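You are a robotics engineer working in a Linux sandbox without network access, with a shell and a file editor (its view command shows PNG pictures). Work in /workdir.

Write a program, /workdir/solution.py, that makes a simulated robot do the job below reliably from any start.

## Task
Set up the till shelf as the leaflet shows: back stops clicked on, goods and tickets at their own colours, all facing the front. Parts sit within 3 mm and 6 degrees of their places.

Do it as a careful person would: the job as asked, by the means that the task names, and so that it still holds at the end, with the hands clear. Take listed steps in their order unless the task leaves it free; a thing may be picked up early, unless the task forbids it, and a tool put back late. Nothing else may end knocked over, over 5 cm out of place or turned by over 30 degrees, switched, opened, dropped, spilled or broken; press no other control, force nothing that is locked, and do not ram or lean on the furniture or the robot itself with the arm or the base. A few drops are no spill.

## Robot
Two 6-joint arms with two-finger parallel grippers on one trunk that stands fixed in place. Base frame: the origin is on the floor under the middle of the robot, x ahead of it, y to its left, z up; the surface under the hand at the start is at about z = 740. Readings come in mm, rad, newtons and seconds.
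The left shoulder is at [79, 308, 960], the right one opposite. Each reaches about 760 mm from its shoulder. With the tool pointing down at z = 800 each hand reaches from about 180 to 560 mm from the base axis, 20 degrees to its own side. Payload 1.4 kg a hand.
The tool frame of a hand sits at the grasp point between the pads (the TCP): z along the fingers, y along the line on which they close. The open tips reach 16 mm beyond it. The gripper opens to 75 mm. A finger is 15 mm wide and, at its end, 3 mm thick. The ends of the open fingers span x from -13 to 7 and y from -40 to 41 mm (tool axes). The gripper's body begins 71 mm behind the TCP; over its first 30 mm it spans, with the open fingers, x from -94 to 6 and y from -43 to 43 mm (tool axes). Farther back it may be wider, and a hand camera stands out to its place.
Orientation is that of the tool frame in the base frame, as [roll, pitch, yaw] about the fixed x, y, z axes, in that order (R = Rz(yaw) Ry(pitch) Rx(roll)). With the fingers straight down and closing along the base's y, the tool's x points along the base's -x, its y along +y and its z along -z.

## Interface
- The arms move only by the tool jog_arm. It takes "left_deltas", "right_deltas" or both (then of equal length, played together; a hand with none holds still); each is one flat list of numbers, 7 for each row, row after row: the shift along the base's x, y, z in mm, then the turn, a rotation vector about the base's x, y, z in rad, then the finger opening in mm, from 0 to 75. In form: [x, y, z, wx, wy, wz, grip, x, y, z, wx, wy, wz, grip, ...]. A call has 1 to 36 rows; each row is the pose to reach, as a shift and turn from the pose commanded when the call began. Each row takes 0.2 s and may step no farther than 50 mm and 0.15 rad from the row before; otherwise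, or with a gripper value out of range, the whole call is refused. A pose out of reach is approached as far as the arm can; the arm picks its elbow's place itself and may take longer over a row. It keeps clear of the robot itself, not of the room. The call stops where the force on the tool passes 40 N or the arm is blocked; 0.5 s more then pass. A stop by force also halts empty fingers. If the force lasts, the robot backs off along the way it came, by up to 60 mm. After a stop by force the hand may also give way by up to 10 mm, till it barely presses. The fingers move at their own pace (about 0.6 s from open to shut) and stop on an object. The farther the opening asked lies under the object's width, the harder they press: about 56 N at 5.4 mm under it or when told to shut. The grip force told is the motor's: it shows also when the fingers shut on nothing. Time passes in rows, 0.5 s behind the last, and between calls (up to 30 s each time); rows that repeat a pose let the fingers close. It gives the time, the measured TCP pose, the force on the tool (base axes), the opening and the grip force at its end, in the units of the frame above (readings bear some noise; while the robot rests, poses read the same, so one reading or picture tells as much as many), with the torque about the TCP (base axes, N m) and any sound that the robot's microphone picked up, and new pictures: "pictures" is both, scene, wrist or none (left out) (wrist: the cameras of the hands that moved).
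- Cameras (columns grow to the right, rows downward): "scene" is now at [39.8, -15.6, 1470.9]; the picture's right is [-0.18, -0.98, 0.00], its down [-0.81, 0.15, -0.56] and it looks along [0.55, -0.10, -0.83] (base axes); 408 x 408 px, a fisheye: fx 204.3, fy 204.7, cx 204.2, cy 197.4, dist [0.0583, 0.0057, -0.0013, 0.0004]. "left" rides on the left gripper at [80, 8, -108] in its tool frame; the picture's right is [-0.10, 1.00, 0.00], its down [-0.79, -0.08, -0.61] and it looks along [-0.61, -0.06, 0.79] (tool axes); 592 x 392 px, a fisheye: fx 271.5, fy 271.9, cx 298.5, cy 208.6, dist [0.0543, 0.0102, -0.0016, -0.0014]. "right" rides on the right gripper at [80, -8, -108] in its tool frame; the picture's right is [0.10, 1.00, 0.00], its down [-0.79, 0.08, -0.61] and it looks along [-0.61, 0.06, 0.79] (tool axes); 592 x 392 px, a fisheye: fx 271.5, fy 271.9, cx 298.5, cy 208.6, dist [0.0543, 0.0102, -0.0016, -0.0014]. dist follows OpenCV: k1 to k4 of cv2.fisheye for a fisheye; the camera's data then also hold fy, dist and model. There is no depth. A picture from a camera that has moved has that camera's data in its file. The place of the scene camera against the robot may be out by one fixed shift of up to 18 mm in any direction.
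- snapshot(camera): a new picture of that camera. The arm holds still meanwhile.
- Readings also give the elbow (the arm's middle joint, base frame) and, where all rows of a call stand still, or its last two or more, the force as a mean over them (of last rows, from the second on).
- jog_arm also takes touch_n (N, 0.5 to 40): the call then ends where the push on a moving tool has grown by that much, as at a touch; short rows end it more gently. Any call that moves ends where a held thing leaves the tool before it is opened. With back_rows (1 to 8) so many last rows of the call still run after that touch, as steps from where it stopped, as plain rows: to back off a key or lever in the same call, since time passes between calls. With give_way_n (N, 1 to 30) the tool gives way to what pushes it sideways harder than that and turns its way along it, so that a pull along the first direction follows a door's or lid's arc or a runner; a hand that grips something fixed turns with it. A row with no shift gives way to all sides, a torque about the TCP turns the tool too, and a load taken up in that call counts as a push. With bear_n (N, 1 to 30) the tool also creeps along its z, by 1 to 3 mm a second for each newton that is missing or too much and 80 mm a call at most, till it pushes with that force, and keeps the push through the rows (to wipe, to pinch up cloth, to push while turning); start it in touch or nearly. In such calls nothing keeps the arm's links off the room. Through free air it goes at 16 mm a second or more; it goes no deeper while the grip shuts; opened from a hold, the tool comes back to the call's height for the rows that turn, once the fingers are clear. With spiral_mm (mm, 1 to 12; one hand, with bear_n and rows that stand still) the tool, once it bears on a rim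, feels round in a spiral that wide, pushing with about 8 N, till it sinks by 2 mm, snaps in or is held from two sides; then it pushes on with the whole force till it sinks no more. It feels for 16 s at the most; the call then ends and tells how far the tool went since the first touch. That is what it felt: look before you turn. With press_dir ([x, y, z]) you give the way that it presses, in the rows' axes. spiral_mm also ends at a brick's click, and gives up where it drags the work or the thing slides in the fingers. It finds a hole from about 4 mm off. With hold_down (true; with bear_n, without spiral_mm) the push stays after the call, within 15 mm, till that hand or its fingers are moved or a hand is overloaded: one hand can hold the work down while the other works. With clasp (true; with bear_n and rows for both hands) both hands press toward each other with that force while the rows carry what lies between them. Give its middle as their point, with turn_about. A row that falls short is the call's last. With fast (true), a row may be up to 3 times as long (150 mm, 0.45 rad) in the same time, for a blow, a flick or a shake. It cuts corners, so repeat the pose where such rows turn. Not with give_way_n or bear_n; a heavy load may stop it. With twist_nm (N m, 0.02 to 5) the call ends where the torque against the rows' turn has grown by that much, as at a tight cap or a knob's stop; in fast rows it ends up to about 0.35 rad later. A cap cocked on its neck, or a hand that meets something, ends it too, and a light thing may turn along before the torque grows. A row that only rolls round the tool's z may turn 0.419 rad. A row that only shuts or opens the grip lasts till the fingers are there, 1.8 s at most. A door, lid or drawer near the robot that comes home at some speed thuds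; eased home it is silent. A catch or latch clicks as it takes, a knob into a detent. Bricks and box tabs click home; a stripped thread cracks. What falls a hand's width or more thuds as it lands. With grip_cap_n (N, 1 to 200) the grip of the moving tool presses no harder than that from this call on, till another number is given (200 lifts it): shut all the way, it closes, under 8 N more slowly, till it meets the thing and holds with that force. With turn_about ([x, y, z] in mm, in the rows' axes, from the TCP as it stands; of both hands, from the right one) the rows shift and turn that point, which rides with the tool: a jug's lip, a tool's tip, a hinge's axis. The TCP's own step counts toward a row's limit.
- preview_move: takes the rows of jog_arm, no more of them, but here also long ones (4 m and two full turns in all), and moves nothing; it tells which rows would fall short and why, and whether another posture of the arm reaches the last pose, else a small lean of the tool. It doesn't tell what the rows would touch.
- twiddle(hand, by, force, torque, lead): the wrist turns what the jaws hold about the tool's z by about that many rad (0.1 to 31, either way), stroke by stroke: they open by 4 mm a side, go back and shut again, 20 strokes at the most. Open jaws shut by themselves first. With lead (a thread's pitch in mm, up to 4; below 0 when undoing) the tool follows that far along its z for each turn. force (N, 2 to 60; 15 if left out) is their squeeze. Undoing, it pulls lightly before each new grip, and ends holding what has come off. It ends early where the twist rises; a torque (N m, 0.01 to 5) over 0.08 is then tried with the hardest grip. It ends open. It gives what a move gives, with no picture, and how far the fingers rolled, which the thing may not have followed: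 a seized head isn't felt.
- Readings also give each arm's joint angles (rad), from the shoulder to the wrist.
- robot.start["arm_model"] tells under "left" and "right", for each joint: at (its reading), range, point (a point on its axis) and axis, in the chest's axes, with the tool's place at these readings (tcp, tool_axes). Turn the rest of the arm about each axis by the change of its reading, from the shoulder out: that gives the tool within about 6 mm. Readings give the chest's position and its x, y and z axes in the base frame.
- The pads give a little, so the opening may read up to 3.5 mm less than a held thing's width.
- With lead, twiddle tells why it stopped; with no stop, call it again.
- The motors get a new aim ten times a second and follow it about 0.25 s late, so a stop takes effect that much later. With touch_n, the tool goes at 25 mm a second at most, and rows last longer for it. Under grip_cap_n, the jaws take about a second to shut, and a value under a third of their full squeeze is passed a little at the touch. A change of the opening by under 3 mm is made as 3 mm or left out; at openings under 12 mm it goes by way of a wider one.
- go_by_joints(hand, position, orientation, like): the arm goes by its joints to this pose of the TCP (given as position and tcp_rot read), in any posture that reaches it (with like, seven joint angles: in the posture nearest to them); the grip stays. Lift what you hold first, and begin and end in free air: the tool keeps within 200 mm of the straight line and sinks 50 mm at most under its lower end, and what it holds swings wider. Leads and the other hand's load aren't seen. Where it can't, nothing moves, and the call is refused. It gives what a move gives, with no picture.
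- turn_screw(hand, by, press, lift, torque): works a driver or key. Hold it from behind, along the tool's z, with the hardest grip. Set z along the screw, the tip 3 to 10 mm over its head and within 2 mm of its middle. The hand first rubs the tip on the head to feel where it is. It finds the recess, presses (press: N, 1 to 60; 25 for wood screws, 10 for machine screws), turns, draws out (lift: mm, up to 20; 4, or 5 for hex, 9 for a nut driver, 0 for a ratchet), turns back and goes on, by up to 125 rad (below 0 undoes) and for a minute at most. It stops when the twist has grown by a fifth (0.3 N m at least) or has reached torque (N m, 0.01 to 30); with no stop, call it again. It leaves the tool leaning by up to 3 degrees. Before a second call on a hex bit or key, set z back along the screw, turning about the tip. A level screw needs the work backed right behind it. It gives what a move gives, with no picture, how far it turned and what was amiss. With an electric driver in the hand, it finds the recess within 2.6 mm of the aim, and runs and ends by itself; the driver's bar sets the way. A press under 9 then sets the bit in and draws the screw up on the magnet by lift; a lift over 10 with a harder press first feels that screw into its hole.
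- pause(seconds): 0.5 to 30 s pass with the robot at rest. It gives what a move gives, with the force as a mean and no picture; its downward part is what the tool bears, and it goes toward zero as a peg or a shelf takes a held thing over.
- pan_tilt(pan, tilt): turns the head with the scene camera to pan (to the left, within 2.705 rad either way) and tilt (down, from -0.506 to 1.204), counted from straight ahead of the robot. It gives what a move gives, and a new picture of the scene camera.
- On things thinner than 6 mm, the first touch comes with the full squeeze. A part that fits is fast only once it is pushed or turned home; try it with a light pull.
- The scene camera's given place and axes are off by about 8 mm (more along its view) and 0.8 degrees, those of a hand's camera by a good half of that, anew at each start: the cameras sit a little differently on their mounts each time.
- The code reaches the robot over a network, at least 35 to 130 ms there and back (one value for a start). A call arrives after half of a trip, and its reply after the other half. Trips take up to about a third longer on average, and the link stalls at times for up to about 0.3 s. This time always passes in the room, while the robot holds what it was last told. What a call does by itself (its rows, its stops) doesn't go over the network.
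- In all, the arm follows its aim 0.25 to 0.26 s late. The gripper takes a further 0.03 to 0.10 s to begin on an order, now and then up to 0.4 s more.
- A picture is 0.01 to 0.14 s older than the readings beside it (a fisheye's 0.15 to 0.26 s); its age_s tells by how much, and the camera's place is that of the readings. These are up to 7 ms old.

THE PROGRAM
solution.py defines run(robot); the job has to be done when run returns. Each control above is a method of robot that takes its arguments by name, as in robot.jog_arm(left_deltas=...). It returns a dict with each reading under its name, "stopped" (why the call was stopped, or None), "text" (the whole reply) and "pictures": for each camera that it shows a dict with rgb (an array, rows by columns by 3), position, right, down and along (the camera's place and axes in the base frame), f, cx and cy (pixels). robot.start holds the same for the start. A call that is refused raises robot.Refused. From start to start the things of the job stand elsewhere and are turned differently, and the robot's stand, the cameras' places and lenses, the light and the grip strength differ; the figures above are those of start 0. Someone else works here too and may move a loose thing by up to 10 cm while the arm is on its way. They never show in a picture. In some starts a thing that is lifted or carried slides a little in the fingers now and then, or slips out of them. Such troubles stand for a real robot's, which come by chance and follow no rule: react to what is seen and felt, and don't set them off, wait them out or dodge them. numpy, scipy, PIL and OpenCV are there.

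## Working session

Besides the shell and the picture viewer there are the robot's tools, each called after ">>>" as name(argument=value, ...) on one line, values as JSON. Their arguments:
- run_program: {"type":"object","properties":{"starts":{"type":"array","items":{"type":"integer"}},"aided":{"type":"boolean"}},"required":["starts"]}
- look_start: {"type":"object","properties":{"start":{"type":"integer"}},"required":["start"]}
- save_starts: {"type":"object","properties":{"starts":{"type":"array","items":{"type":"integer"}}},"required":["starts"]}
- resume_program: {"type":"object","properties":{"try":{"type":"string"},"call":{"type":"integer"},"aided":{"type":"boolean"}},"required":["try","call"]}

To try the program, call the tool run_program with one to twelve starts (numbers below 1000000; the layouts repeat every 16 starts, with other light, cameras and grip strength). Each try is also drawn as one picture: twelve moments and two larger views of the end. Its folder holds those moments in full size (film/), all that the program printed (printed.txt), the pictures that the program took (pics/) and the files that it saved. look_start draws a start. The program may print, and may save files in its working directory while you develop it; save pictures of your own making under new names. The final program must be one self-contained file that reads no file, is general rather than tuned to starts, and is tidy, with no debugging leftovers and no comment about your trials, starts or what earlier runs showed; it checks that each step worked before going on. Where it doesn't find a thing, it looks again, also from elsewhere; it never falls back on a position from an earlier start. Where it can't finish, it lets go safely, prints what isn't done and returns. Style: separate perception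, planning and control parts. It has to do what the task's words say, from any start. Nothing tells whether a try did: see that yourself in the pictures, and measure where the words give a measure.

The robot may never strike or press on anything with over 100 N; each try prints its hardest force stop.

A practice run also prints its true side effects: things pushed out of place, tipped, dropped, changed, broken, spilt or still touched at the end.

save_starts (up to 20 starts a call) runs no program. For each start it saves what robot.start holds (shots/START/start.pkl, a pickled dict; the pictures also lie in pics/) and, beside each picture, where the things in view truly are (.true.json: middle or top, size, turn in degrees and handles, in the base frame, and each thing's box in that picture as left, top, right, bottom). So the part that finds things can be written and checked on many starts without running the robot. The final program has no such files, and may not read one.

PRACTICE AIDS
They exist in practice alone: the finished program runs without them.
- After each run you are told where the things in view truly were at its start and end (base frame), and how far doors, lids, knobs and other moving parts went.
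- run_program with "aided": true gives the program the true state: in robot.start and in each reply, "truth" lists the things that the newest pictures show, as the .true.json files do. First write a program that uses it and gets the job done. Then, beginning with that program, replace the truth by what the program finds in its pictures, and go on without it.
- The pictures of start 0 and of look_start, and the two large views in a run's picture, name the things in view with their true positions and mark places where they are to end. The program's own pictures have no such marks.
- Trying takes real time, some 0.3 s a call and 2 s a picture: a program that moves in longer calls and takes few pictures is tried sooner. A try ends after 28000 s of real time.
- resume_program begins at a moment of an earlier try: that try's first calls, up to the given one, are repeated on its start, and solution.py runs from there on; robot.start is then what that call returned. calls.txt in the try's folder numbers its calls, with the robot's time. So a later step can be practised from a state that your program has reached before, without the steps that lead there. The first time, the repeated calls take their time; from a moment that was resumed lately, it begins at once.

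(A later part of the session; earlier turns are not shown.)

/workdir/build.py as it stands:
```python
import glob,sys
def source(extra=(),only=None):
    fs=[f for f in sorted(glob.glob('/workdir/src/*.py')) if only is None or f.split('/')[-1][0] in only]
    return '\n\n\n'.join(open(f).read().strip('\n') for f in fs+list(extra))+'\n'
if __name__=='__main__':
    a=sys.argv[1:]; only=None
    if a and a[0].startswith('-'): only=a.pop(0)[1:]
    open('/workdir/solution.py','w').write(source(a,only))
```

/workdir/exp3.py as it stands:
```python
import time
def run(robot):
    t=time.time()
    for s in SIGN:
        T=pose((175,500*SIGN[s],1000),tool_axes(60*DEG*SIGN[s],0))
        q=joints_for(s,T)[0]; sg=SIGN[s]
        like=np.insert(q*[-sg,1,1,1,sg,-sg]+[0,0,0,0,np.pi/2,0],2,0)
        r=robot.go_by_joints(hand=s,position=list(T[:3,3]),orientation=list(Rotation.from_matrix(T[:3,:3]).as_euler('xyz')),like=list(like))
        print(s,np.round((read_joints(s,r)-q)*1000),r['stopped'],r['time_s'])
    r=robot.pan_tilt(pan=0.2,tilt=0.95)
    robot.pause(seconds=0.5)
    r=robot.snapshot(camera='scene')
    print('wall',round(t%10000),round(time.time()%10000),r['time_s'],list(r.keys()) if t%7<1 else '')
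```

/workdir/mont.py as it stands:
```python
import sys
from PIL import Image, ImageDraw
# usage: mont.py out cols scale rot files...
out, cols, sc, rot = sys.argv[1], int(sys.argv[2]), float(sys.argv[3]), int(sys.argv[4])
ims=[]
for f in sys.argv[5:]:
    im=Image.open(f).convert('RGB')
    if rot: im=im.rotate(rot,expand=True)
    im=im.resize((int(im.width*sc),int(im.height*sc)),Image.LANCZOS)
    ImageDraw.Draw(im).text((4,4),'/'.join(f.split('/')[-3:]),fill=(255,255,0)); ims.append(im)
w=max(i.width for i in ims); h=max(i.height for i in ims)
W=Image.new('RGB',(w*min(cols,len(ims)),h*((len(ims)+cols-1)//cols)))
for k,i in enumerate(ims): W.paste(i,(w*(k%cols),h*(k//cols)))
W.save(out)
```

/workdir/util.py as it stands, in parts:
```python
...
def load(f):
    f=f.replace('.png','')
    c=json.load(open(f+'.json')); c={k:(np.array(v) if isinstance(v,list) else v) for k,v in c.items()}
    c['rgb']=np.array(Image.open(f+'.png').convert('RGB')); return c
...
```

>>> run_program(starts=[0,1,2,3,4,5,6,7])

```text
start 0: the program crashed; ended at 6 s after 5 calls; force stops 0; side effects: none; picture: runs/008_start0/film.png
truly, at the start (base frame, mm): shelf divider middle [540.0, 153.0, 775.0], turned -90.0 degrees; shelf divider middle [540.0, 107.0, 775.0], turned -90.0 degrees; bubble mix bottle middle [539.0, -269.0, 801.0], turned -85.0 degrees; bubble mix bottle middle [639.0, -370.0, 801.0], turned -102.0 degrees; pink price ticket middle [585.0, 225.0, 769.0], turned -90.0 degrees; cotton bud box middle [637.0, -256.0, 799.0], turned -115.0 degrees; cotton bud box middle [435.0, -390.0, 799.0], turned -98.0 degrees; blue price ticket middle [465.0, 225.0, 769.0], turned -90.0 degrees; hand gel bottle middle [465.0, -243.0, 803.0], turned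 -109.0 degrees; hand gel bottle middle [540.0, -378.0, 803.0], turned -106.0 degrees; green price ticket middle [525.0, 225.0, 769.0], turned -90.0 degrees; back stop middle [443.0, 295.0, 774.0], turned -82.0 degrees; back stop middle [540.0, 312.0, 774.0], turned -81.0 degrees; back stop middle [727.0, 272.0, 774.0], turned -95.0 degrees; till shelf middle [534.0, -50.0, 774.0], turned -90.0 degrees
truly, at the end (base frame, mm): shelf divider middle [540.0, 153.0, 775.0], turned -90.0 degrees; shelf divider middle [540.0, 107.0, 775.0], turned -90.0 degrees; bubble mix bottle middle [539.0, -269.0, 801.0], turned -85.0 degrees; bubble mix bottle middle [639.0, -370.0, 801.0], turned -102.0 degrees; pink price ticket middle [585.0, 225.0, 769.0], turned -90.0 degrees; cotton bud box middle [637.0, -256.0, 799.0], turned -115.0 degrees; cotton bud box middle [435.0, -390.0, 799.0], turned -98.0 degrees; blue price ticket middle [465.0, 225.0, 769.0], turned -90.0 degrees; hand gel bottle middle [465.0, -243.0, 803.0], turned -109.0 degrees; hand gel bottle middle [540.0, -378.0, 803.0], turned -106.0 degrees; green price ticket middle [525.0, 225.0, 769.0], turned -90.0 degrees; back stop middle [443.0, 295.0, 774.0], turned -82.0 degrees; back stop middle [540.0, 312.0, 774.0], turned -81.0 degrees; back stop middle [727.0, 272.0, 774.0], turned -95.0 degrees
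left [ -2.  13.  19. -20.  16.  36.] None 1.2
right [  2.  20.  21. -16.  -3.  18.] None 2.8
Traceback (most recent call last):
  File "solution.py", line 713, in run
    print('wall',round(t%10000),round(time.time()%10000),r['time_s'],list(r.keys()) if t%7<1 else '')
                                                         ~^^^^^^^^^^
KeyError: 'time_s'

start 1: the program crashed; ended at 6 s after 5 calls; force stops 0; side effects: none; picture: runs/008_start1/film.png
truly, at the start (base frame, mm): shelf divider middle [540.0, 103.0, 775.0], turned -90.0 degrees; shelf divider middle [540.0, 57.0, 775.0], turned -90.0 degrees; bubble mix bottle middle [561.0, -310.0, 801.0], turned -85.0 degrees; bubble mix bottle middle [690.0, -368.0, 801.0], turned -86.0 degrees; pink price ticket middle [585.0, 175.0, 769.0], turned -90.0 degrees; cotton bud box middle [716.0, -191.0, 799.0], turned -89.0 degrees; cotton bud box middle [440.0, -405.0, 799.0], turned -59.0 degrees; blue price ticket middle [465.0, 175.0, 769.0], turned -90.0 degrees; hand gel bottle middle [404.0, -278.0, 803.0], turned -114.0 degrees; hand gel bottle middle [536.0, -414.0, 803.0], turned -83.0 degrees; green price ticket middle [525.0, 175.0, 769.0], turned -90.0 degrees; back stop middle [363.0, 213.0, 774.0], turned -60.0 degrees; back stop middle [516.0, 283.0, 774.0], turned -106.0 degrees; back stop middle [689.0, 176.0, 774.0], turned -105.0 degrees; till shelf middle [534.0, -100.0, 774.0], turned -90.0 degrees
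truly, at the end (base frame, mm): shelf divider middle [540.0, 103.0, 775.0], turned -90.0 degrees; shelf divider middle [540.0, 57.0, 775.0], turned -90.0 degrees; bubble mix bottle middle [561.0, -310.0, 801.0], turned -85.0 degrees; bubble mix bottle middle [690.0, -368.0, 801.0], turned -86.0 degrees; pink price ticket middle [585.0, 175.0, 769.0], turned -90.0 degrees; cotton bud box middle [716.0, -191.0, 799.0], turned -89.0 degrees; cotton bud box middle [440.0, -405.0, 799.0], turned -59.0 degrees; blue price ticket middle [465.0, 175.0, 769.0], turned -90.0 degrees; hand gel bottle middle [404.0, -278.0, 803.0], turned -114.0 degrees; hand gel bottle middle [536.0, -414.0, 803.0], turned -83.0 degrees; green price ticket middle [525.0, 175.0, 769.0], turned -90.0 degrees; back stop middle [363.0, 213.0, 774.0], turned -60.0 degrees; back stop middle [516.0, 283.0, 774.0], turned -106.0 degrees; back stop middle [689.0, 176.0, 774.0], turned -105.0 degrees
left [ -5.  17.  17. -18.  12.  32.] None 1.3
right [  4.  20. -14. -14.  -7.  17.] None 2.9
Traceback (most recent call last):
  File "solution.py", line 713, in run
    print('wall',round(t%10000),round(time.time()%10000),r['time_s'],list(r.keys()) if t%7<1 else '')
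                                                         ~^^^^^^^^^^
KeyError: 'time_s'

start 2: the program crashed; ended at 5 s after 5 calls; force stops 0; side effects: none; picture: runs/008_start2/film.png
truly, at the start (base frame, mm): shelf divider middle [540.0, 153.0, 775.0], turned -90.0 degrees; shelf divider middle [540.0, 107.0, 775.0], turned -90.0 degrees; bubble mix bottle middle [561.0, -270.0, 801.0], turned -88.0 degrees; bubble mix bottle middle [697.0, -371.0, 801.0], turned -65.0 degrees; pink price ticket middle [585.0, 225.0, 769.0], turned -90.0 degrees; cotton bud box middle [657.0, -275.0, 799.0], turned -97.0 degrees; cotton bud box middle [440.0, -351.0, 799.0], turned -53.0 degrees; blue price ticket middle [465.0, 225.0, 769.0], turned -90.0 degrees; hand gel bottle middle [442.0, -249.0, 803.0], turned -75.0 degrees; hand gel bottle middle [553.0, -380.0, 803.0], turned -78.0 degrees; green price ticket middle [525.0, 225.0, 769.0], turned -90.0 degrees; back stop middle [416.0, 265.0, 774.0], turned -116.0 degrees; back stop middle [470.0, 326.0, 774.0], turned -69.0 degrees; back stop middle [527.0, 330.0, 774.0], turned -91.0 degrees
truly, at the end (base frame, mm): shelf divider middle [540.0, 153.0, 775.0], turned -90.0 degrees; shelf divider middle [540.0, 107.0, 775.0], turned -90.0 degrees; bubble mix bottle middle [561.0, -270.0, 801.0], turned -88.0 degrees; bubble mix bottle middle [697.0, -371.0, 801.0], turned -65.0 degrees; pink price ticket middle [585.0, 225.0, 769.0], turned -90.0 degrees; cotton bud box middle [657.0, -275.0, 799.0], turned -97.0 degrees; cotton bud box middle [440.0, -351.0, 799.0], turned -53.0 degrees; blue price ticket middle [465.0, 225.0, 769.0], turned -90.0 degrees; hand gel bottle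 middle [442.0, -249.0, 803.0], turned -75.0 degrees; hand gel bottle middle [553.0, -380.0, 803.0], turned -78.0 degrees; green price ticket middle [525.0, 225.0, 769.0], turned -90.0 degrees; back stop middle [416.0, 265.0, 774.0], turned -116.0 degrees; back stop middle [470.0, 326.0, 774.0], turned -69.0 degrees; back stop middle [527.0, 330.0, 774.0], turned -91.0 degrees
left [ -4.  17. -19.  -7.  12.  41.] None 1.2
right [  4.   8.  19. -27.  -7. -74.] None 2.3
Traceback (most recent call last):
  File "solution.py", line 713, in run
    print('wall',round(t%10000),round(time.time()%10000),r['time_s'],list(r.keys()) if t%7<1 else '')
                                                         ~^^^^^^^^^^
KeyError: 'time_s'

start 3: the program crashed; ended at 5 s after 5 calls; force stops 0; side effects: none; picture: runs/008_start3/film.png
truly, at the start (base frame, mm): shelf divider middle [540.0, 153.0, 775.0], turned -90.0 degrees; shelf divider middle [540.0, 107.0, 775.0], turned -90.0 degrees; bubble mix bottle middle [544.0, -267.0, 801.0], turned -92.0 degrees; bubble mix bottle middle [699.0, -362.0, 801.0], turned -96.0 degrees; pink price ticket middle [585.0, 225.0, 769.0], turned -90.0 degrees; cotton bud box middle [646.0, -242.0, 799.0], turned -88.0 degrees; cotton bud box middle [441.0, -332.0, 799.0], turned -103.0 degrees; blue price ticket middle [465.0, 225.0, 769.0], turned -90.0 degrees; hand gel bottle middle [437.0, -227.0, 803.0], turned -80.0 degrees; hand gel bottle middle [568.0, -348.0, 803.0], turned -113.0 degrees; green price ticket middle [525.0, 225.0, 769.0], turned -90.0 degrees; back stop middle [468.0, 316.0, 774.0], turned -81.0 degrees; back stop middle [413.0, 235.0, 774.0], turned -107.0 degrees; back stop middle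 [553.0, 365.0, 774.0], turned -68.0 degrees
truly, at the end (base frame, mm): shelf divider middle [540.0, 153.0, 775.0], turned -90.0 degrees; shelf divider middle [540.0, 107.0, 775.0], turned -90.0 degrees; bubble mix bottle middle [544.0, -267.0, 801.0], turned -92.0 degrees; bubble mix bottle middle [699.0, -362.0, 801.0], turned -96.0 degrees; pink price ticket middle [585.0, 225.0, 769.0], turned -90.0 degrees; cotton bud box middle [646.0, -242.0, 799.0], turned -88.0 degrees; cotton bud box middle [441.0, -332.0, 799.0], turned -103.0 degrees; blue price ticket middle [465.0, 225.0, 769.0], turned -90.0 degrees; hand gel bottle middle [437.0, -227.0, 803.0], turned -80.0 degrees; hand gel bottle middle [568.0, -348.0, 803.0], turned -113.0 degrees; green price ticket middle [525.0, 225.0, 769.0], turned -90.0 degrees; back stop middle [468.0, 316.0, 774.0], turned -81.0 degrees; back stop middle [413.0, 235.0, 774.0], turned -107.0 degrees; back stop middle [553.0, 365.0, 774.0], turned -68.0 degrees
left [ -5.  13.  19. -21.   3.  32.] None 1.2
right [  4.  17. -16.  12.  -7. -81.] None 2.3
Traceback (most recent call last):
  File "solution.py", line 713, in run
    print('wall',round(t%10000),round(time.time()%10000),r['time_s'],list(r.keys()) if t%7<1 else '')
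                                                         ~^^^^^^^^^^
KeyError: 'time_s'

start 4: the program crashed; ended at 5 s after 5 calls; force stops 0; side effects: none; picture: runs/008_start4/film.png
truly, at the start (base frame, mm): shelf divider middle [540.0, 103.0, 775.0], turned -90.0 degrees; shelf divider middle [540.0, 57.0, 775.0], turned -90.0 degrees; bubble mix bottle middle [541.0, -256.0, 801.0], turned -105.0 degrees; bubble mix bottle middle [613.0, -427.0, 801.0], turned -89.0 degrees; pink price ticket middle [585.0, 175.0, 769.0], turned -90.0 degrees; cotton bud box middle [668.0, -320.0, 799.0], turned -97.0 degrees; cotton bud box middle [407.0, -390.0, 799.0], turned -114.0 degrees; blue price ticket middle [465.0, 175.0, 769.0], turned -90.0 degrees; hand gel bottle middle [424.0, -277.0, 803.0], turned -63.0 degrees; hand gel bottle middle [541.0, -445.0, 803.0], turned -102.0 degrees; green price ticket middle [525.0, 175.0, 769.0], turned -90.0 degrees; back stop middle [378.0, 145.0, 774.0], turned -82.0 degrees; back stop middle [526.0, 270.0, 774.0], turned -118.0 degrees; back stop middle [652.0, 191.0, 774.0], turned -111.0 degrees
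truly, at the end (base frame, mm): shelf divider middle [540.0, 103.0, 775.0], turned -90.0 degrees; shelf divider middle [540.0, 57.0, 775.0], turned -90.0 degrees; bubble mix bottle middle [541.0, -256.0, 801.0], turned -105.0 degrees; bubble mix bottle middle [613.0, -427.0, 801.0], turned -89.0 degrees; pink price ticket middle [585.0, 175.0, 769.0], turned -90.0 degrees; cotton bud box middle [668.0, -320.0, 799.0], turned -97.0 degrees; cotton bud box middle [407.0, -390.0, 799.0], turned -114.0 degrees; blue price ticket middle [465.0, 175.0, 769.0], turned -90.0 degrees; hand gel bottle middle [424.0, -277.0, 803.0], turned -63.0 degrees; hand gel bottle middle [541.0, -445.0, 803.0], turned -102.0 degrees; green price ticket middle [525.0, 175.0, 769.0], turned -90.0 degrees; back stop middle [378.0, 145.0, 774.0], turned -82.0 degrees; back stop middle [526.0, 270.0, 774.0], turned -118.0 degrees; back stop middle [652.0, 191.0, 774.0], turned -111.0 degrees
left [ -4.  15.  17. -18.  10.  32.] None 1.2
right [  5.  12.  17. -25.  -3. -85.] None 2.3
Traceback (most recent call last):
  File "solution.py", line 713, in run
    print('wall',round(t%10000),round(time.time()%10000),r['time_s'],list(r.keys()) if t%7<1 else '')
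                                                         ~^^^^^^^^^^
KeyError: 'time_s'

start 5: the program crashed; ended at 6 s after 5 calls; force stops 0; side effects: none; picture: runs/008_start5/film.png
truly, at the start (base frame, mm): shelf divider middle [490.0, 503.0, 775.0], turned -90.0 degrees; shelf divider middle [490.0, 457.0, 775.0], turned -90.0 degrees; bubble mix bottle middle [490.0, 143.0, 801.0], turned -100.0 degrees; bubble mix bottle middle [667.0, -4.0, 801.0], turned -93.0 degrees; pink price ticket middle [535.0, 575.0, 769.0], turned -90.0 degrees; cotton bud box middle [655.0, 231.0, 799.0], turned -66.0 degrees; cotton bud box middle [481.0, 22.0, 799.0], turned -69.0 degrees; blue price ticket middle [415.0, 575.0, 769.0], turned -90.0 degrees; hand gel bottle middle [305.0, 195.0, 803.0], turned -64.0 degrees; hand gel bottle middle [401.0, 116.0, 803.0], turned -103.0 degrees; green price ticket middle [475.0, 575.0, 769.0], turned -90.0 degrees; back stop middle [332.0, 690.0, 774.0], turned -115.0 degrees; back stop middle [605.0, 558.0, 774.0], turned -56.0 degrees; back stop middle [647.0, 643.0, 774.0], turned -59.0 degrees; till shelf middle [484.0, 300.0, 774.0], turned -90.0 degrees
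truly, at the end (base frame, mm): shelf divider middle [490.0, 503.0, 775.0], turned -90.0 degrees; shelf divider middle [490.0, 457.0, 775.0], turned -90.0 degrees; bubble mix bottle middle [490.0, 143.0, 801.0], turned -100.0 degrees; bubble mix bottle middle [667.0, -4.0, 801.0], turned -93.0 degrees; pink price ticket middle [535.0, 575.0, 769.0], turned -90.0 degrees; cotton bud box middle [655.0, 231.0, 799.0], turned -66.0 degrees; cotton bud box middle [481.0, 22.0, 799.0], turned -69.0 degrees; blue price ticket middle [415.0, 575.0, 769.0], turned -90.0 degrees; hand gel bottle middle [305.0, 195.0, 803.0], turned -64.0 degrees; hand gel bottle middle [401.0, 116.0, 803.0], turned -103.0 degrees; green price ticket middle [475.0, 575.0, 769.0], turned -90.0 degrees; back stop middle [332.0, 690.0, 774.0], turned -115.0 degrees; back stop middle [605.0, 558.0, 774.0], turned -56.0 degrees; back stop middle [647.0, 643.0, 774.0], turned -59.0 degrees; till shelf middle [484.0, 300.0, 774.0], turned -90.0 degrees
left [ -7.  13.  21. -23.  12.  85.] None 1.1
right [  2.  20. -16.  -9. -16.  20.] None 3.1
Traceback (most recent call last):
  File "solution.py", line 713, in run
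    print('wall',round(t%10000),round(time.time()%10000),r['time_s'],list(r.keys()) if t%7<1 else '')
                                                         ~^^^^^^^^^^
KeyError: 'time_s'

start 6: the program crashed; ended at 5 s after 5 calls; force stops 0; side effects: none; picture: runs/008_start6/film.png
truly, at the start (base frame, mm): shelf divider middle [490.0, 503.0, 775.0], turned -90.0 degrees; shelf divider middle [490.0, 457.0, 775.0], turned -90.0 degrees; bubble mix bottle middle [490.0, 137.0, 801.0], turned -86.0 degrees; bubble mix bottle middle [680.0, 10.0, 801.0], turned -80.0 degrees; pink price ticket middle [535.0, 575.0, 769.0], turned -90.0 degrees; cotton bud box middle [593.0, 100.0, 799.0], turned -80.0 degrees; cotton bud box middle [296.0, 85.0, 799.0], turned -101.0 degrees; blue price ticket middle [415.0, 575.0, 769.0], turned -90.0 degrees; hand gel bottle middle [387.0, 107.0, 803.0], turned -96.0 degrees; hand gel bottle middle [524.0, 35.0, 803.0], turned -96.0 degrees; green price ticket middle [475.0, 575.0, 769.0], turned -90.0 degrees; back stop middle [354.0, 675.0, 774.0], turned -73.0 degrees; back stop middle [604.0, 584.0, 774.0], turned -87.0 degrees; back stop middle [567.0, 706.0, 774.0], turned -98.0 degrees; till shelf middle [484.0, 300.0, 774.0], turned -90.0 degrees
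truly, at the end (base frame, mm): shelf divider middle [490.0, 503.0, 775.0], turned -90.0 degrees; shelf divider middle [490.0, 457.0, 775.0], turned -90.0 degrees; bubble mix bottle middle [490.0, 137.0, 801.0], turned -86.0 degrees; bubble mix bottle middle [680.0, 10.0, 801.0], turned -80.0 degrees; pink price ticket middle [535.0, 575.0, 769.0], turned -90.0 degrees; cotton bud box middle [593.0, 100.0, 799.0], turned -80.0 degrees; cotton bud box middle [296.0, 85.0, 799.0], turned -101.0 degrees; blue price ticket middle [415.0, 575.0, 769.0], turned -90.0 degrees; hand gel bottle middle [387.0, 107.0, 803.0], turned -96.0 degrees; hand gel bottle middle [524.0, 35.0, 803.0], turned -96.0 degrees; green price ticket middle [475.0, 575.0, 769.0], turned -90.0 degrees; back stop middle [354.0, 675.0, 774.0], turned -73.0 degrees; back stop middle [604.0, 584.0, 774.0], turned -87.0 degrees; back stop middle [567.0, 706.0, 774.0], turned -98.0 degrees; till shelf middle [484.0, 300.0, 774.0], turned -90.0 degrees
left [ -7.   1.  19. -13.  -4.  88.] None 1.1
right [  4.  20. -16.  -7. -17.  25.] None 3.1
Traceback (most recent call last):
  File "solution.py", line 713, in run
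    print('wall',round(t%10000),round(time.time()%10000),r['time_s'],list(r.keys()) if t%7<1 else '')
                                                         ~^^^^^^^^^^
KeyError: 'time_s'

start 7: the program crashed; ended at 5 s after 5 calls; force stops 0; side effects: none; picture: runs/008_start7/film.png
truly, at the start (base frame, mm): shelf divider middle [540.0, 153.0, 775.0], turned -90.0 degrees; shelf divider middle [540.0, 107.0, 775.0], turned -90.0 degrees; bubble mix bottle middle [535.0, -234.0, 801.0], turned -73.0 degrees; bubble mix bottle middle [663.0, -373.0, 801.0], turned -106.0 degrees; pink price ticket middle [585.0, 225.0, 769.0], turned -90.0 degrees; cotton bud box middle [602.0, -255.0, 799.0], turned -89.0 degrees; cotton bud box middle [442.0, -386.0, 799.0], turned -60.0 degrees; blue price ticket middle [465.0, 225.0, 769.0], turned -90.0 degrees; hand gel bottle middle [445.0, -230.0, 803.0], turned -88.0 degrees; hand gel bottle middle [532.0, -363.0, 803.0], turned -70.0 degrees; green price ticket middle [525.0, 225.0, 769.0], turned -90.0 degrees; back stop middle [403.0, 289.0, 774.0], turned -114.0 degrees; back stop middle [528.0, 320.0, 774.0], turned -74.0 degrees; back stop middle [619.0, 328.0, 774.0], turned -110.0 degrees; till shelf middle [534.0, -50.0, 774.0], turned -90.0 degrees
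truly, at the end (base frame, mm): shelf divider middle [540.0, 153.0, 775.0], turned -90.0 degrees; shelf divider middle [540.0, 107.0, 775.0], turned -90.0 degrees; bubble mix bottle middle [535.0, -234.0, 801.0], turned -73.0 degrees; bubble mix bottle middle [663.0, -373.0, 801.0], turned -106.0 degrees; pink price ticket middle [585.0, 225.0, 769.0], turned -90.0 degrees; cotton bud box middle [602.0, -255.0, 799.0], turned -89.0 degrees; cotton bud box middle [442.0, -386.0, 799.0], turned -60.0 degrees; blue price ticket middle [465.0, 225.0, 769.0], turned -90.0 degrees; hand gel bottle middle [445.0, -230.0, 803.0], turned -88.0 degrees; hand gel bottle middle [532.0, -363.0, 803.0], turned -70.0 degrees; green price ticket middle [525.0, 225.0, 769.0], turned -90.0 degrees; back stop middle [403.0, 289.0, 774.0], turned -114.0 degrees; back stop middle [528.0, 320.0, 774.0], turned -74.0 degrees; back stop middle [619.0, 328.0, 774.0], turned -110.0 degrees
left [ -2.  19.  14. -21.  16.  39.] None 1.2
right [  5.  15. -14. -16.  -0.  15.] None 2.6
Traceback (most recent call last):
  File "solution.py", line 713, in run
    print('wall',round(t%10000),round(time.time()%10000),r['time_s'],list(r.keys()) if t%7<1 else '')
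                                                         ~^^^^^^^^^^
KeyError: 'time_s'
```

```bash
cd /workdir; ls runs; ls runs/*start7/ runs/*start7/pics
```

```text
002_start1
003_start0
004_start0
005_start0
006_start0
007_start0
008_start0
008_start1
008_start2
008_start3
008_start4
008_start5
008_start6
008_start7
runs/008_start7/:
calls.txt
film
film.png
pics
printed.txt
solution.py

runs/008_start7/pics:
000_left.json
000_left.png
000_right.json
000_right.png
000_scene.json
000_scene.png
003_scene.json
003_scene.png
005_scene.json
005_scene.png
```

```bash
cd /workdir && for s in 0 1 2 3 4 5 6 7; do stat -c '%y %n' runs/008_start$s/pics/000_left.png runs/008_start$s/pics/005_scene.png runs/008_start$s/film.png | cut -c12-21,36- | tr '\n' ' '; echo; done; sed -i "s/    print('wall'.*//; s/        print(s,np.round.*//" exp3.py; python build.py -abcd exp3.py
```

```text
00:00:00.0 runs/008_start0/pics/000_left.png 00:00:00.0 runs/008_start0/pics/005_scene.png 00:00:00.0 runs/008_start0/film.png 
00:00:00.0 runs/008_start1/pics/000_left.png 00:00:00.0 runs/008_start1/pics/005_scene.png 00:00:00.0 runs/008_start1/film.png 
00:00:00.0 runs/008_start2/pics/000_left.png 00:00:00.0 runs/008_start2/pics/005_scene.png 00:00:00.0 runs/008_start2/film.png 
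00:00:00.0 runs/008_start3/pics/000_left.png 00:00:00.0 runs/008_start3/pics/005_scene.png 00:00:00.0 runs/008_start3/film.png 
00:00:00.0 runs/008_start4/pics/000_left.png 00:00:00.0 runs/008_start4/pics/005_scene.png 00:00:00.0 runs/008_start4/film.png 
00:00:00.0 runs/008_start5/pics/000_left.png 00:00:00.0 runs/008_start5/pics/005_scene.png 00:00:00.0 runs/008_start5/film.png 
00:00:00.0 runs/008_start6/pics/000_left.png 00:00:00.0 runs/008_start6/pics/005_scene.png 00:00:00.0 runs/008_start6/film.png 
00:00:00.0 runs/008_start7/pics/000_left.png 00:00:00.0 runs/008_start7/pics/005_scene.png 00:00:00.0 runs/008_start7/film.png 
```

>>> run_program(starts=[8,9,10,11,12,13,14,15])

```text
start 8: the program ran to its end; ended at 5 s after 5 calls; force stops 0; side effects: none; picture: runs/009_start8/film.png
truly, at the start (base frame, mm): shelf divider middle [540.0, 153.0, 775.0], turned -90.0 degrees; shelf divider middle [540.0, 107.0, 775.0], turned -90.0 degrees; bubble mix bottle middle [533.0, -247.0, 801.0], turned -88.0 degrees; bubble mix bottle middle [638.0, -394.0, 801.0], turned -98.0 degrees; pink price ticket middle [585.0, 225.0, 769.0], turned -90.0 degrees; cotton bud box middle [652.0, -228.0, 799.0], turned -78.0 degrees; cotton bud box middle [341.0, -299.0, 799.0], turned -75.0 degrees; blue price ticket middle [465.0, 225.0, 769.0], turned -90.0 degrees; hand gel bottle middle [461.0, -219.0, 803.0], turned -102.0 degrees; hand gel bottle middle [552.0, -341.0, 803.0], turned -100.0 degrees; green price ticket middle [525.0, 225.0, 769.0], turned -90.0 degrees; back stop middle [363.0, 250.0, 774.0], turned -121.0 degrees; back stop middle [412.0, 185.0, 774.0], turned -59.0 degrees; back stop middle [712.0, 273.0, 774.0], turned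 -76.0 degrees
truly, at the end (base frame, mm): shelf divider middle [540.0, 153.0, 775.0], turned -90.0 degrees; shelf divider middle [540.0, 107.0, 775.0], turned -90.0 degrees; bubble mix bottle middle [533.0, -247.0, 801.0], turned -88.0 degrees; bubble mix bottle middle [638.0, -394.0, 801.0], turned -98.0 degrees; pink price ticket middle [585.0, 225.0, 769.0], turned -90.0 degrees; cotton bud box middle [652.0, -228.0, 799.0], turned -78.0 degrees; cotton bud box middle [341.0, -299.0, 799.0], turned -75.0 degrees; blue price ticket middle [465.0, 225.0, 769.0], turned -90.0 degrees; hand gel bottle middle [461.0, -219.0, 803.0], turned -102.0 degrees; hand gel bottle middle [552.0, -341.0, 803.0], turned -100.0 degrees; green price ticket middle [525.0, 225.0, 769.0], turned -90.0 degrees; back stop middle [363.0, 250.0, 774.0], turned -121.0 degrees; back stop middle [412.0, 185.0, 774.0], turned -59.0 degrees; back stop middle [712.0, 273.0, 774.0], turned -76.0 degrees

start 9: the program ran to its end; ended at 5 s after 5 calls; force stops 0; side effects: none; picture: runs/009_start9/film.png
truly, at the start (base frame, mm): shelf divider middle [540.0, 153.0, 775.0], turned -90.0 degrees; shelf divider middle [540.0, 107.0, 775.0], turned -90.0 degrees; bubble mix bottle middle [562.0, -242.0, 801.0], turned -106.0 degrees; bubble mix bottle middle [747.0, -284.0, 801.0], turned -100.0 degrees; pink price ticket middle [585.0, 225.0, 769.0], turned -90.0 degrees; cotton bud box middle [709.0, -181.0, 799.0], turned -89.0 degrees; cotton bud box middle [405.0, -376.0, 799.0], turned -69.0 degrees; blue price ticket middle [465.0, 225.0, 769.0], turned -90.0 degrees; hand gel bottle middle [431.0, -244.0, 803.0], turned -80.0 degrees; hand gel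 bottle middle [538.0, -337.0, 803.0], turned -71.0 degrees; green price ticket middle [525.0, 225.0, 769.0], turned -90.0 degrees; back stop middle [474.0, 364.0, 774.0], turned -112.0 degrees; back stop middle [524.0, 324.0, 774.0], turned -77.0 degrees; back stop middle [723.0, 198.0, 774.0], turned -84.0 degrees; till shelf middle [534.0, -50.0, 774.0], turned -90.0 degrees
truly, at the end (base frame, mm): shelf divider middle [540.0, 153.0, 775.0], turned -90.0 degrees; shelf divider middle [540.0, 107.0, 775.0], turned -90.0 degrees; bubble mix bottle middle [562.0, -242.0, 801.0], turned -106.0 degrees; bubble mix bottle middle [747.0, -284.0, 801.0], turned -100.0 degrees; pink price ticket middle [585.0, 225.0, 769.0], turned -90.0 degrees; cotton bud box middle [709.0, -181.0, 799.0], turned -89.0 degrees; cotton bud box middle [405.0, -376.0, 799.0], turned -69.0 degrees; blue price ticket middle [465.0, 225.0, 769.0], turned -90.0 degrees; hand gel bottle middle [431.0, -244.0, 803.0], turned -80.0 degrees; hand gel bottle middle [538.0, -337.0, 803.0], turned -71.0 degrees; green price ticket middle [525.0, 225.0, 769.0], turned -90.0 degrees; back stop middle [474.0, 364.0, 774.0], turned -112.0 degrees; back stop middle [524.0, 324.0, 774.0], turned -77.0 degrees; back stop middle [723.0, 198.0, 774.0], turned -84.0 degrees

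start 10: the program ran to its end; ended at 5 s after 5 calls; force stops 0; side effects: none; picture: runs/009_start10/film.png
truly, at the start (base frame, mm): shelf divider middle [490.0, 503.0, 775.0], turned -90.0 degrees; shelf divider middle [490.0, 457.0, 775.0], turned -90.0 degrees; bubble mix bottle middle [509.0, 84.0, 801.0], turned -106.0 degrees; bubble mix bottle middle [620.0, -3.0, 801.0], turned -71.0 degrees; pink price ticket middle [535.0, 575.0, 769.0], turned -90.0 degrees; cotton bud box middle [589.0, 131.0, 799.0], turned -93.0 degrees; cotton bud box middle [409.0, 113.0, 799.0], turned -68.0 degrees; blue price ticket middle [415.0, 575.0, 769.0], turned -90.0 degrees; hand gel bottle middle [324.0, 158.0, 803.0], turned -126.0 degrees; hand gel bottle middle [490.0, 0.0, 803.0], turned -73.0 degrees; green price ticket middle [475.0, 575.0, 769.0], turned -90.0 degrees; back stop middle [301.0, 661.0, 774.0], turned -122.0 degrees; back stop middle [352.0, 654.0, 774.0], turned -88.0 degrees; back stop middle [634.0, 689.0, 774.0], turned -92.0 degrees
truly, at the end (base frame, mm): shelf divider middle [490.0, 503.0, 775.0], turned -90.0 degrees; shelf divider middle [490.0, 457.0, 775.0], turned -90.0 degrees; bubble mix bottle middle [509.0, 84.0, 801.0], turned -106.0 degrees; bubble mix bottle middle [620.0, -3.0, 801.0], turned -71.0 degrees; pink price ticket middle [535.0, 575.0, 769.0], turned -90.0 degrees; cotton bud box middle [589.0, 131.0, 799.0], turned -93.0 degrees; cotton bud box middle [409.0, 113.0, 799.0], turned -68.0 degrees; blue price ticket middle [415.0, 575.0, 769.0], turned -90.0 degrees; hand gel bottle middle [324.0, 158.0, 803.0], turned -126.0 degrees; hand gel bottle middle [490.0, 0.0, 803.0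], turned -73.0 degrees; green price ticket middle [475.0, 575.0, 769.0], turned -90.0 degrees; back stop middle [301.0, 661.0, 774.0], turned -122.0 degrees; back stop middle [352.0, 654.0, 774.0], turned -88.0 degrees; back stop middle [634.0, 689.0, 774.0], turned -92.0 degrees; till shelf middle [484.0, 300.0, 774.0], turned -90.0 degrees

start 11: the program ran to its end; ended at 5 s after 5 calls; force stops 0; side effects: none; picture: runs/009_start11/film.png
truly, at the start (base frame, mm): shelf divider middle [540.0, 153.0, 775.0], turned -90.0 degrees; shelf divider middle [540.0, 107.0, 775.0], turned -90.0 degrees; bubble mix bottle middle [538.0, -263.0, 801.0], turned -69.0 degrees; bubble mix bottle middle [668.0, -326.0, 801.0], turned -96.0 degrees; pink price ticket middle [585.0, 225.0, 769.0], turned -90.0 degrees; cotton bud box middle [650.0, -231.0, 799.0], turned -71.0 degrees; cotton bud box middle [451.0, -370.0, 799.0], turned -51.0 degrees; blue price ticket middle [465.0, 225.0, 769.0], turned -90.0 degrees; hand gel bottle middle [454.0, -224.0, 803.0], turned -71.0 degrees; hand gel bottle middle [567.0, -385.0, 803.0], turned -90.0 degrees; green price ticket middle [525.0, 225.0, 769.0], turned -90.0 degrees; back stop middle [365.0, 272.0, 774.0], turned -91.0 degrees; back stop middle [518.0, 313.0, 774.0], turned -78.0 degrees; back stop middle [653.0, 254.0, 774.0], turned -124.0 degrees
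truly, at the end (base frame, mm): shelf divider middle [540.0, 153.0, 775.0], turned -90.0 degrees; shelf divider middle [540.0, 107.0, 775.0], turned -90.0 degrees; bubble mix bottle middle [538.0, -263.0, 801.0], turned -69.0 degrees; bubble mix bottle middle [668.0, -326.0, 801.0], turned -96.0 degrees; pink price ticket middle [585.0, 225.0, 769.0], turned -90.0 degrees; cotton bud box middle [650.0, -231.0, 799.0], turned -71.0 degrees; cotton bud box middle [451.0, -370.0, 799.0], turned -51.0 degrees; blue price ticket middle [465.0, 225.0, 769.0], turned -90.0 degrees; hand gel bottle middle [454.0, -224.0, 803.0], turned -71.0 degrees; hand gel bottle middle [567.0, -385.0, 803.0], turned -90.0 degrees; green price ticket middle [525.0, 225.0, 769.0], turned -90.0 degrees; back stop middle [365.0, 272.0, 774.0], turned -91.0 degrees; back stop middle [518.0, 313.0, 774.0], turned -78.0 degrees; back stop middle [653.0, 254.0, 774.0], turned -124.0 degrees

start 12: the program ran to its end; ended at 6 s after 5 calls; force stops 0; side effects: none; picture: runs/009_start12/film.png
truly, at the start (base frame, mm): shelf divider middle [540.0, 153.0, 775.0], turned -90.0 degrees; shelf divider middle [540.0, 107.0, 775.0], turned -90.0 degrees; bubble mix bottle middle [553.0, -204.0, 801.0], turned -99.0 degrees; bubble mix bottle middle [639.0, -338.0, 801.0], turned -66.0 degrees; pink price ticket middle [585.0, 225.0, 769.0], turned -90.0 degrees; cotton bud box middle [662.0, -245.0, 799.0], turned -106.0 degrees; cotton bud box middle [445.0, -355.0, 799.0], turned -67.0 degrees; blue price ticket middle [465.0, 225.0, 769.0], turned -90.0 degrees; hand gel bottle middle [454.0, -237.0, 803.0], turned -105.0 degrees; hand gel bottle middle [560.0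, -389.0, 803.0], turned -89.0 degrees; green price ticket middle [525.0, 225.0, 769.0], turned -90.0 degrees; back stop middle [358.0, 299.0, 774.0], turned -99.0 degrees; back stop middle [520.0, 322.0, 774.0], turned -75.0 degrees; back stop middle [722.0, 224.0, 774.0], turned -67.0 degrees; till shelf middle [534.0, -50.0, 774.0], turned -90.0 degrees
truly, at the end (base frame, mm): shelf divider middle [540.0, 153.0, 775.0], turned -90.0 degrees; shelf divider middle [540.0, 107.0, 775.0], turned -90.0 degrees; bubble mix bottle middle [553.0, -204.0, 801.0], turned -99.0 degrees; bubble mix bottle middle [639.0, -338.0, 801.0], turned -66.0 degrees; pink price ticket middle [585.0, 225.0, 769.0], turned -90.0 degrees; cotton bud box middle [662.0, -245.0, 799.0], turned -106.0 degrees; cotton bud box middle [445.0, -355.0, 799.0], turned -67.0 degrees; blue price ticket middle [465.0, 225.0, 769.0], turned -90.0 degrees; hand gel bottle middle [454.0, -237.0, 803.0], turned -105.0 degrees; hand gel bottle middle [560.0, -389.0, 803.0], turned -89.0 degrees; green price ticket middle [525.0, 225.0, 769.0], turned -90.0 degrees; back stop middle [358.0, 299.0, 774.0], turned -99.0 degrees; back stop middle [520.0, 322.0, 774.0], turned -75.0 degrees; back stop middle [722.0, 224.0, 774.0], turned -67.0 degrees

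start 13: the program ran to its end; ended at 6 s after 5 calls; force stops 0; side effects: none; picture: runs/009_start13/film.png
truly, at the start (base frame, mm): shelf divider middle [540.0, 153.0, 775.0], turned -90.0 degrees; shelf divider middle [540.0, 107.0, 775.0], turned -90.0 degrees; bubble mix bottle middle [558.0, -218.0, 801.0], turned -117.0 degrees; bubble mix bottle middle [638.0, -377.0, 801.0], turned -101.0 degrees; pink price ticket middle [585.0, 225.0, 769.0], turned -90.0 degrees; cotton bud box middle [666.0, -246.0, 799.0], turned -95.0 degrees; cotton bud box middle [443.0, -359.0, 799.0], turned -80.0 degrees; blue price ticket middle [465.0, 225.0, 769.0], turned -90.0 degrees; hand gel bottle middle [454.0, -223.0, 803.0], turned -80.0 degrees; hand gel bottle middle [537.0, -302.0, 803.0], turned -80.0 degrees; green price ticket middle [525.0, 225.0, 769.0], turned -90.0 degrees; back stop middle [430.0, 353.0, 774.0], turned -92.0 degrees; back stop middle [486.0, 303.0, 774.0], turned -86.0 degrees; back stop middle [672.0, 178.0, 774.0], turned -93.0 degrees; till shelf middle [534.0, -50.0, 774.0], turned -90.0 degrees
truly, at the end (base frame, mm): shelf divider middle [540.0, 153.0, 775.0], turned -90.0 degrees; shelf divider middle [540.0, 107.0, 775.0], turned -90.0 degrees; bubble mix bottle middle [558.0, -218.0, 801.0], turned -117.0 degrees; bubble mix bottle middle [638.0, -377.0, 801.0], turned -101.0 degrees; pink price ticket middle [585.0, 225.0, 769.0], turned -90.0 degrees; cotton bud box middle [666.0, -246.0, 799.0], turned -95.0 degrees; cotton bud box middle [443.0, -359.0, 799.0], turned -80.0 degrees; blue price ticket middle [465.0, 225.0, 769.0], turned -90.0 degrees; hand gel bottle middle [454.0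, -223.0, 803.0], turned -80.0 degrees; hand gel bottle middle [537.0, -302.0, 803.0], turned -80.0 degrees; green price ticket middle [525.0, 225.0, 769.0], turned -90.0 degrees; back stop middle [430.0, 353.0, 774.0], turned -92.0 degrees; back stop middle [486.0, 303.0, 774.0], turned -86.0 degrees; back stop middle [672.0, 178.0, 774.0], turned -93.0 degrees

start 14: the program ran to its end; ended at 5 s after 5 calls; force stops 0; side effects: none; picture: runs/009_start14/film.png
truly, at the start (base frame, mm): shelf divider middle [540.0, 103.0, 775.0], turned -90.0 degrees; shelf divider middle [540.0, 57.0, 775.0], turned -90.0 degrees; bubble mix bottle middle [566.0, -305.0, 801.0], turned -105.0 degrees; bubble mix bottle middle [703.0, -393.0, 801.0], turned -103.0 degrees; pink price ticket middle [585.0, 175.0, 769.0], turned -90.0 degrees; cotton bud box middle [685.0, -215.0, 799.0], turned -125.0 degrees; cotton bud box middle [385.0, -402.0, 799.0], turned -85.0 degrees; blue price ticket middle [465.0, 175.0, 769.0], turned -90.0 degrees; hand gel bottle middle [431.0, -265.0, 803.0], turned -128.0 degrees; hand gel bottle middle [548.0, -446.0, 803.0], turned -118.0 degrees; green price ticket middle [525.0, 175.0, 769.0], turned -90.0 degrees; back stop middle [441.0, 268.0, 774.0], turned -61.0 degrees; back stop middle [505.0, 255.0, 774.0], turned -72.0 degrees; back stop middle [625.0, 241.0, 774.0], turned -129.0 degrees; till shelf middle [534.0, -100.0, 774.0], turned -90.0 degrees
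truly, at the end (base frame, mm): shelf divider middle [540.0, 103.0, 775.0], turned -90.0 degrees; shelf divider middle [540.0, 57.0, 775.0], turned -90.0 degrees; bubble mix bottle middle [566.0, -305.0, 801.0], turned -105.0 degrees; bubble mix bottle middle [703.0, -393.0, 801.0], turned -103.0 degrees; pink price ticket middle [585.0, 175.0, 769.0], turned -90.0 degrees; cotton bud box middle [685.0, -215.0, 799.0], turned -125.0 degrees; cotton bud box middle [385.0, -402.0, 799.0], turned -85.0 degrees; blue price ticket middle [465.0, 175.0, 769.0], turned -90.0 degrees; hand gel bottle middle [431.0, -265.0, 803.0], turned -128.0 degrees; hand gel bottle middle [548.0, -446.0, 803.0], turned -118.0 degrees; green price ticket middle [525.0, 175.0, 769.0], turned -90.0 degrees; back stop middle [441.0, 268.0, 774.0], turned -61.0 degrees; back stop middle [505.0, 255.0, 774.0], turned -72.0 degrees; back stop middle [625.0, 241.0, 774.0], turned -129.0 degrees

start 15: the program ran to its end; ended at 5 s after 5 calls; force stops 0; side effects: none; picture: runs/009_start15/film.png
truly, at the start (base frame, mm): shelf divider middle [490.0, 503.0, 775.0], turned -90.0 degrees; shelf divider middle [490.0, 457.0, 775.0], turned -90.0 degrees; bubble mix bottle middle [492.0, 131.0, 801.0], turned -93.0 degrees; bubble mix bottle middle [630.0, -12.0, 801.0], turned -104.0 degrees; pink price ticket middle [535.0, 575.0, 769.0], turned -90.0 degrees; cotton bud box middle [574.0, 87.0, 799.0], turned -129.0 degrees; cotton bud box middle [320.0, 84.0, 799.0], turned -99.0 degrees; blue price ticket middle [415.0, 575.0, 769.0], turned -90.0 degrees; hand gel bottle middle [403.0, 117.0, 803.0], turned -113.0 degrees; hand gel bottle middle [513.0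, -35.0, 803.0], turned -120.0 degrees; green price ticket middle [475.0, 575.0, 769.0], turned -90.0 degrees; back stop middle [291.0, 552.0, 774.0], turned -91.0 degrees; back stop middle [347.0, 645.0, 774.0], turned -57.0 degrees; back stop middle [557.0, 642.0, 774.0], turned -98.0 degrees
truly, at the end (base frame, mm): shelf divider middle [490.0, 503.0, 775.0], turned -90.0 degrees; shelf divider middle [490.0, 457.0, 775.0], turned -90.0 degrees; bubble mix bottle middle [492.0, 131.0, 801.0], turned -93.0 degrees; bubble mix bottle middle [630.0, -12.0, 801.0], turned -104.0 degrees; pink price ticket middle [535.0, 575.0, 769.0], turned -90.0 degrees; cotton bud box middle [574.0, 87.0, 799.0], turned -129.0 degrees; cotton bud box middle [320.0, 84.0, 799.0], turned -99.0 degrees; blue price ticket middle [415.0, 575.0, 769.0], turned -90.0 degrees; hand gel bottle middle [403.0, 117.0, 803.0], turned -113.0 degrees; hand gel bottle middle [513.0, -35.0, 803.0], turned -120.0 degrees; green price ticket middle [475.0, 575.0, 769.0], turned -90.0 degrees; back stop middle [291.0, 552.0, 774.0], turned -91.0 degrees; back stop middle [347.0, 645.0, 774.0], turned -57.0 degrees; back stop middle [557.0, 642.0, 774.0], turned -98.0 degrees; till shelf middle [484.0, 300.0, 774.0], turned -90.0 degrees
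```

```bash
cd /workdir && python - <<'EOF'
import json,pickle,glob,re
L={}
for s in range(16):
    T={}
    for c in ['scene','left','right']:
        for t in json.load(open(f'shots/{s}/pics/000_{c}.true.json'))['things']:
            T[(t['name'],tuple(t['centre']))]=t
    L[s]=list(T.values()); print(s,len(T),end='; ')
pickle.dump(L,open('tmp/layouts.pkl','wb'))
EOF
python mont.py tmp/a.png 2 2 0 runs/008_start{1,5}/pics/005_scene.png runs/009_start{9,10}/pics/005_scene.png
```

```text
0 15; 1 15; 2 14; 3 14; 4 14; 5 15; 6 15; 7 15; 8 14; 9 15; 10 14; 11 14; 12 15; 13 15; 14 15; 15 14; 
```

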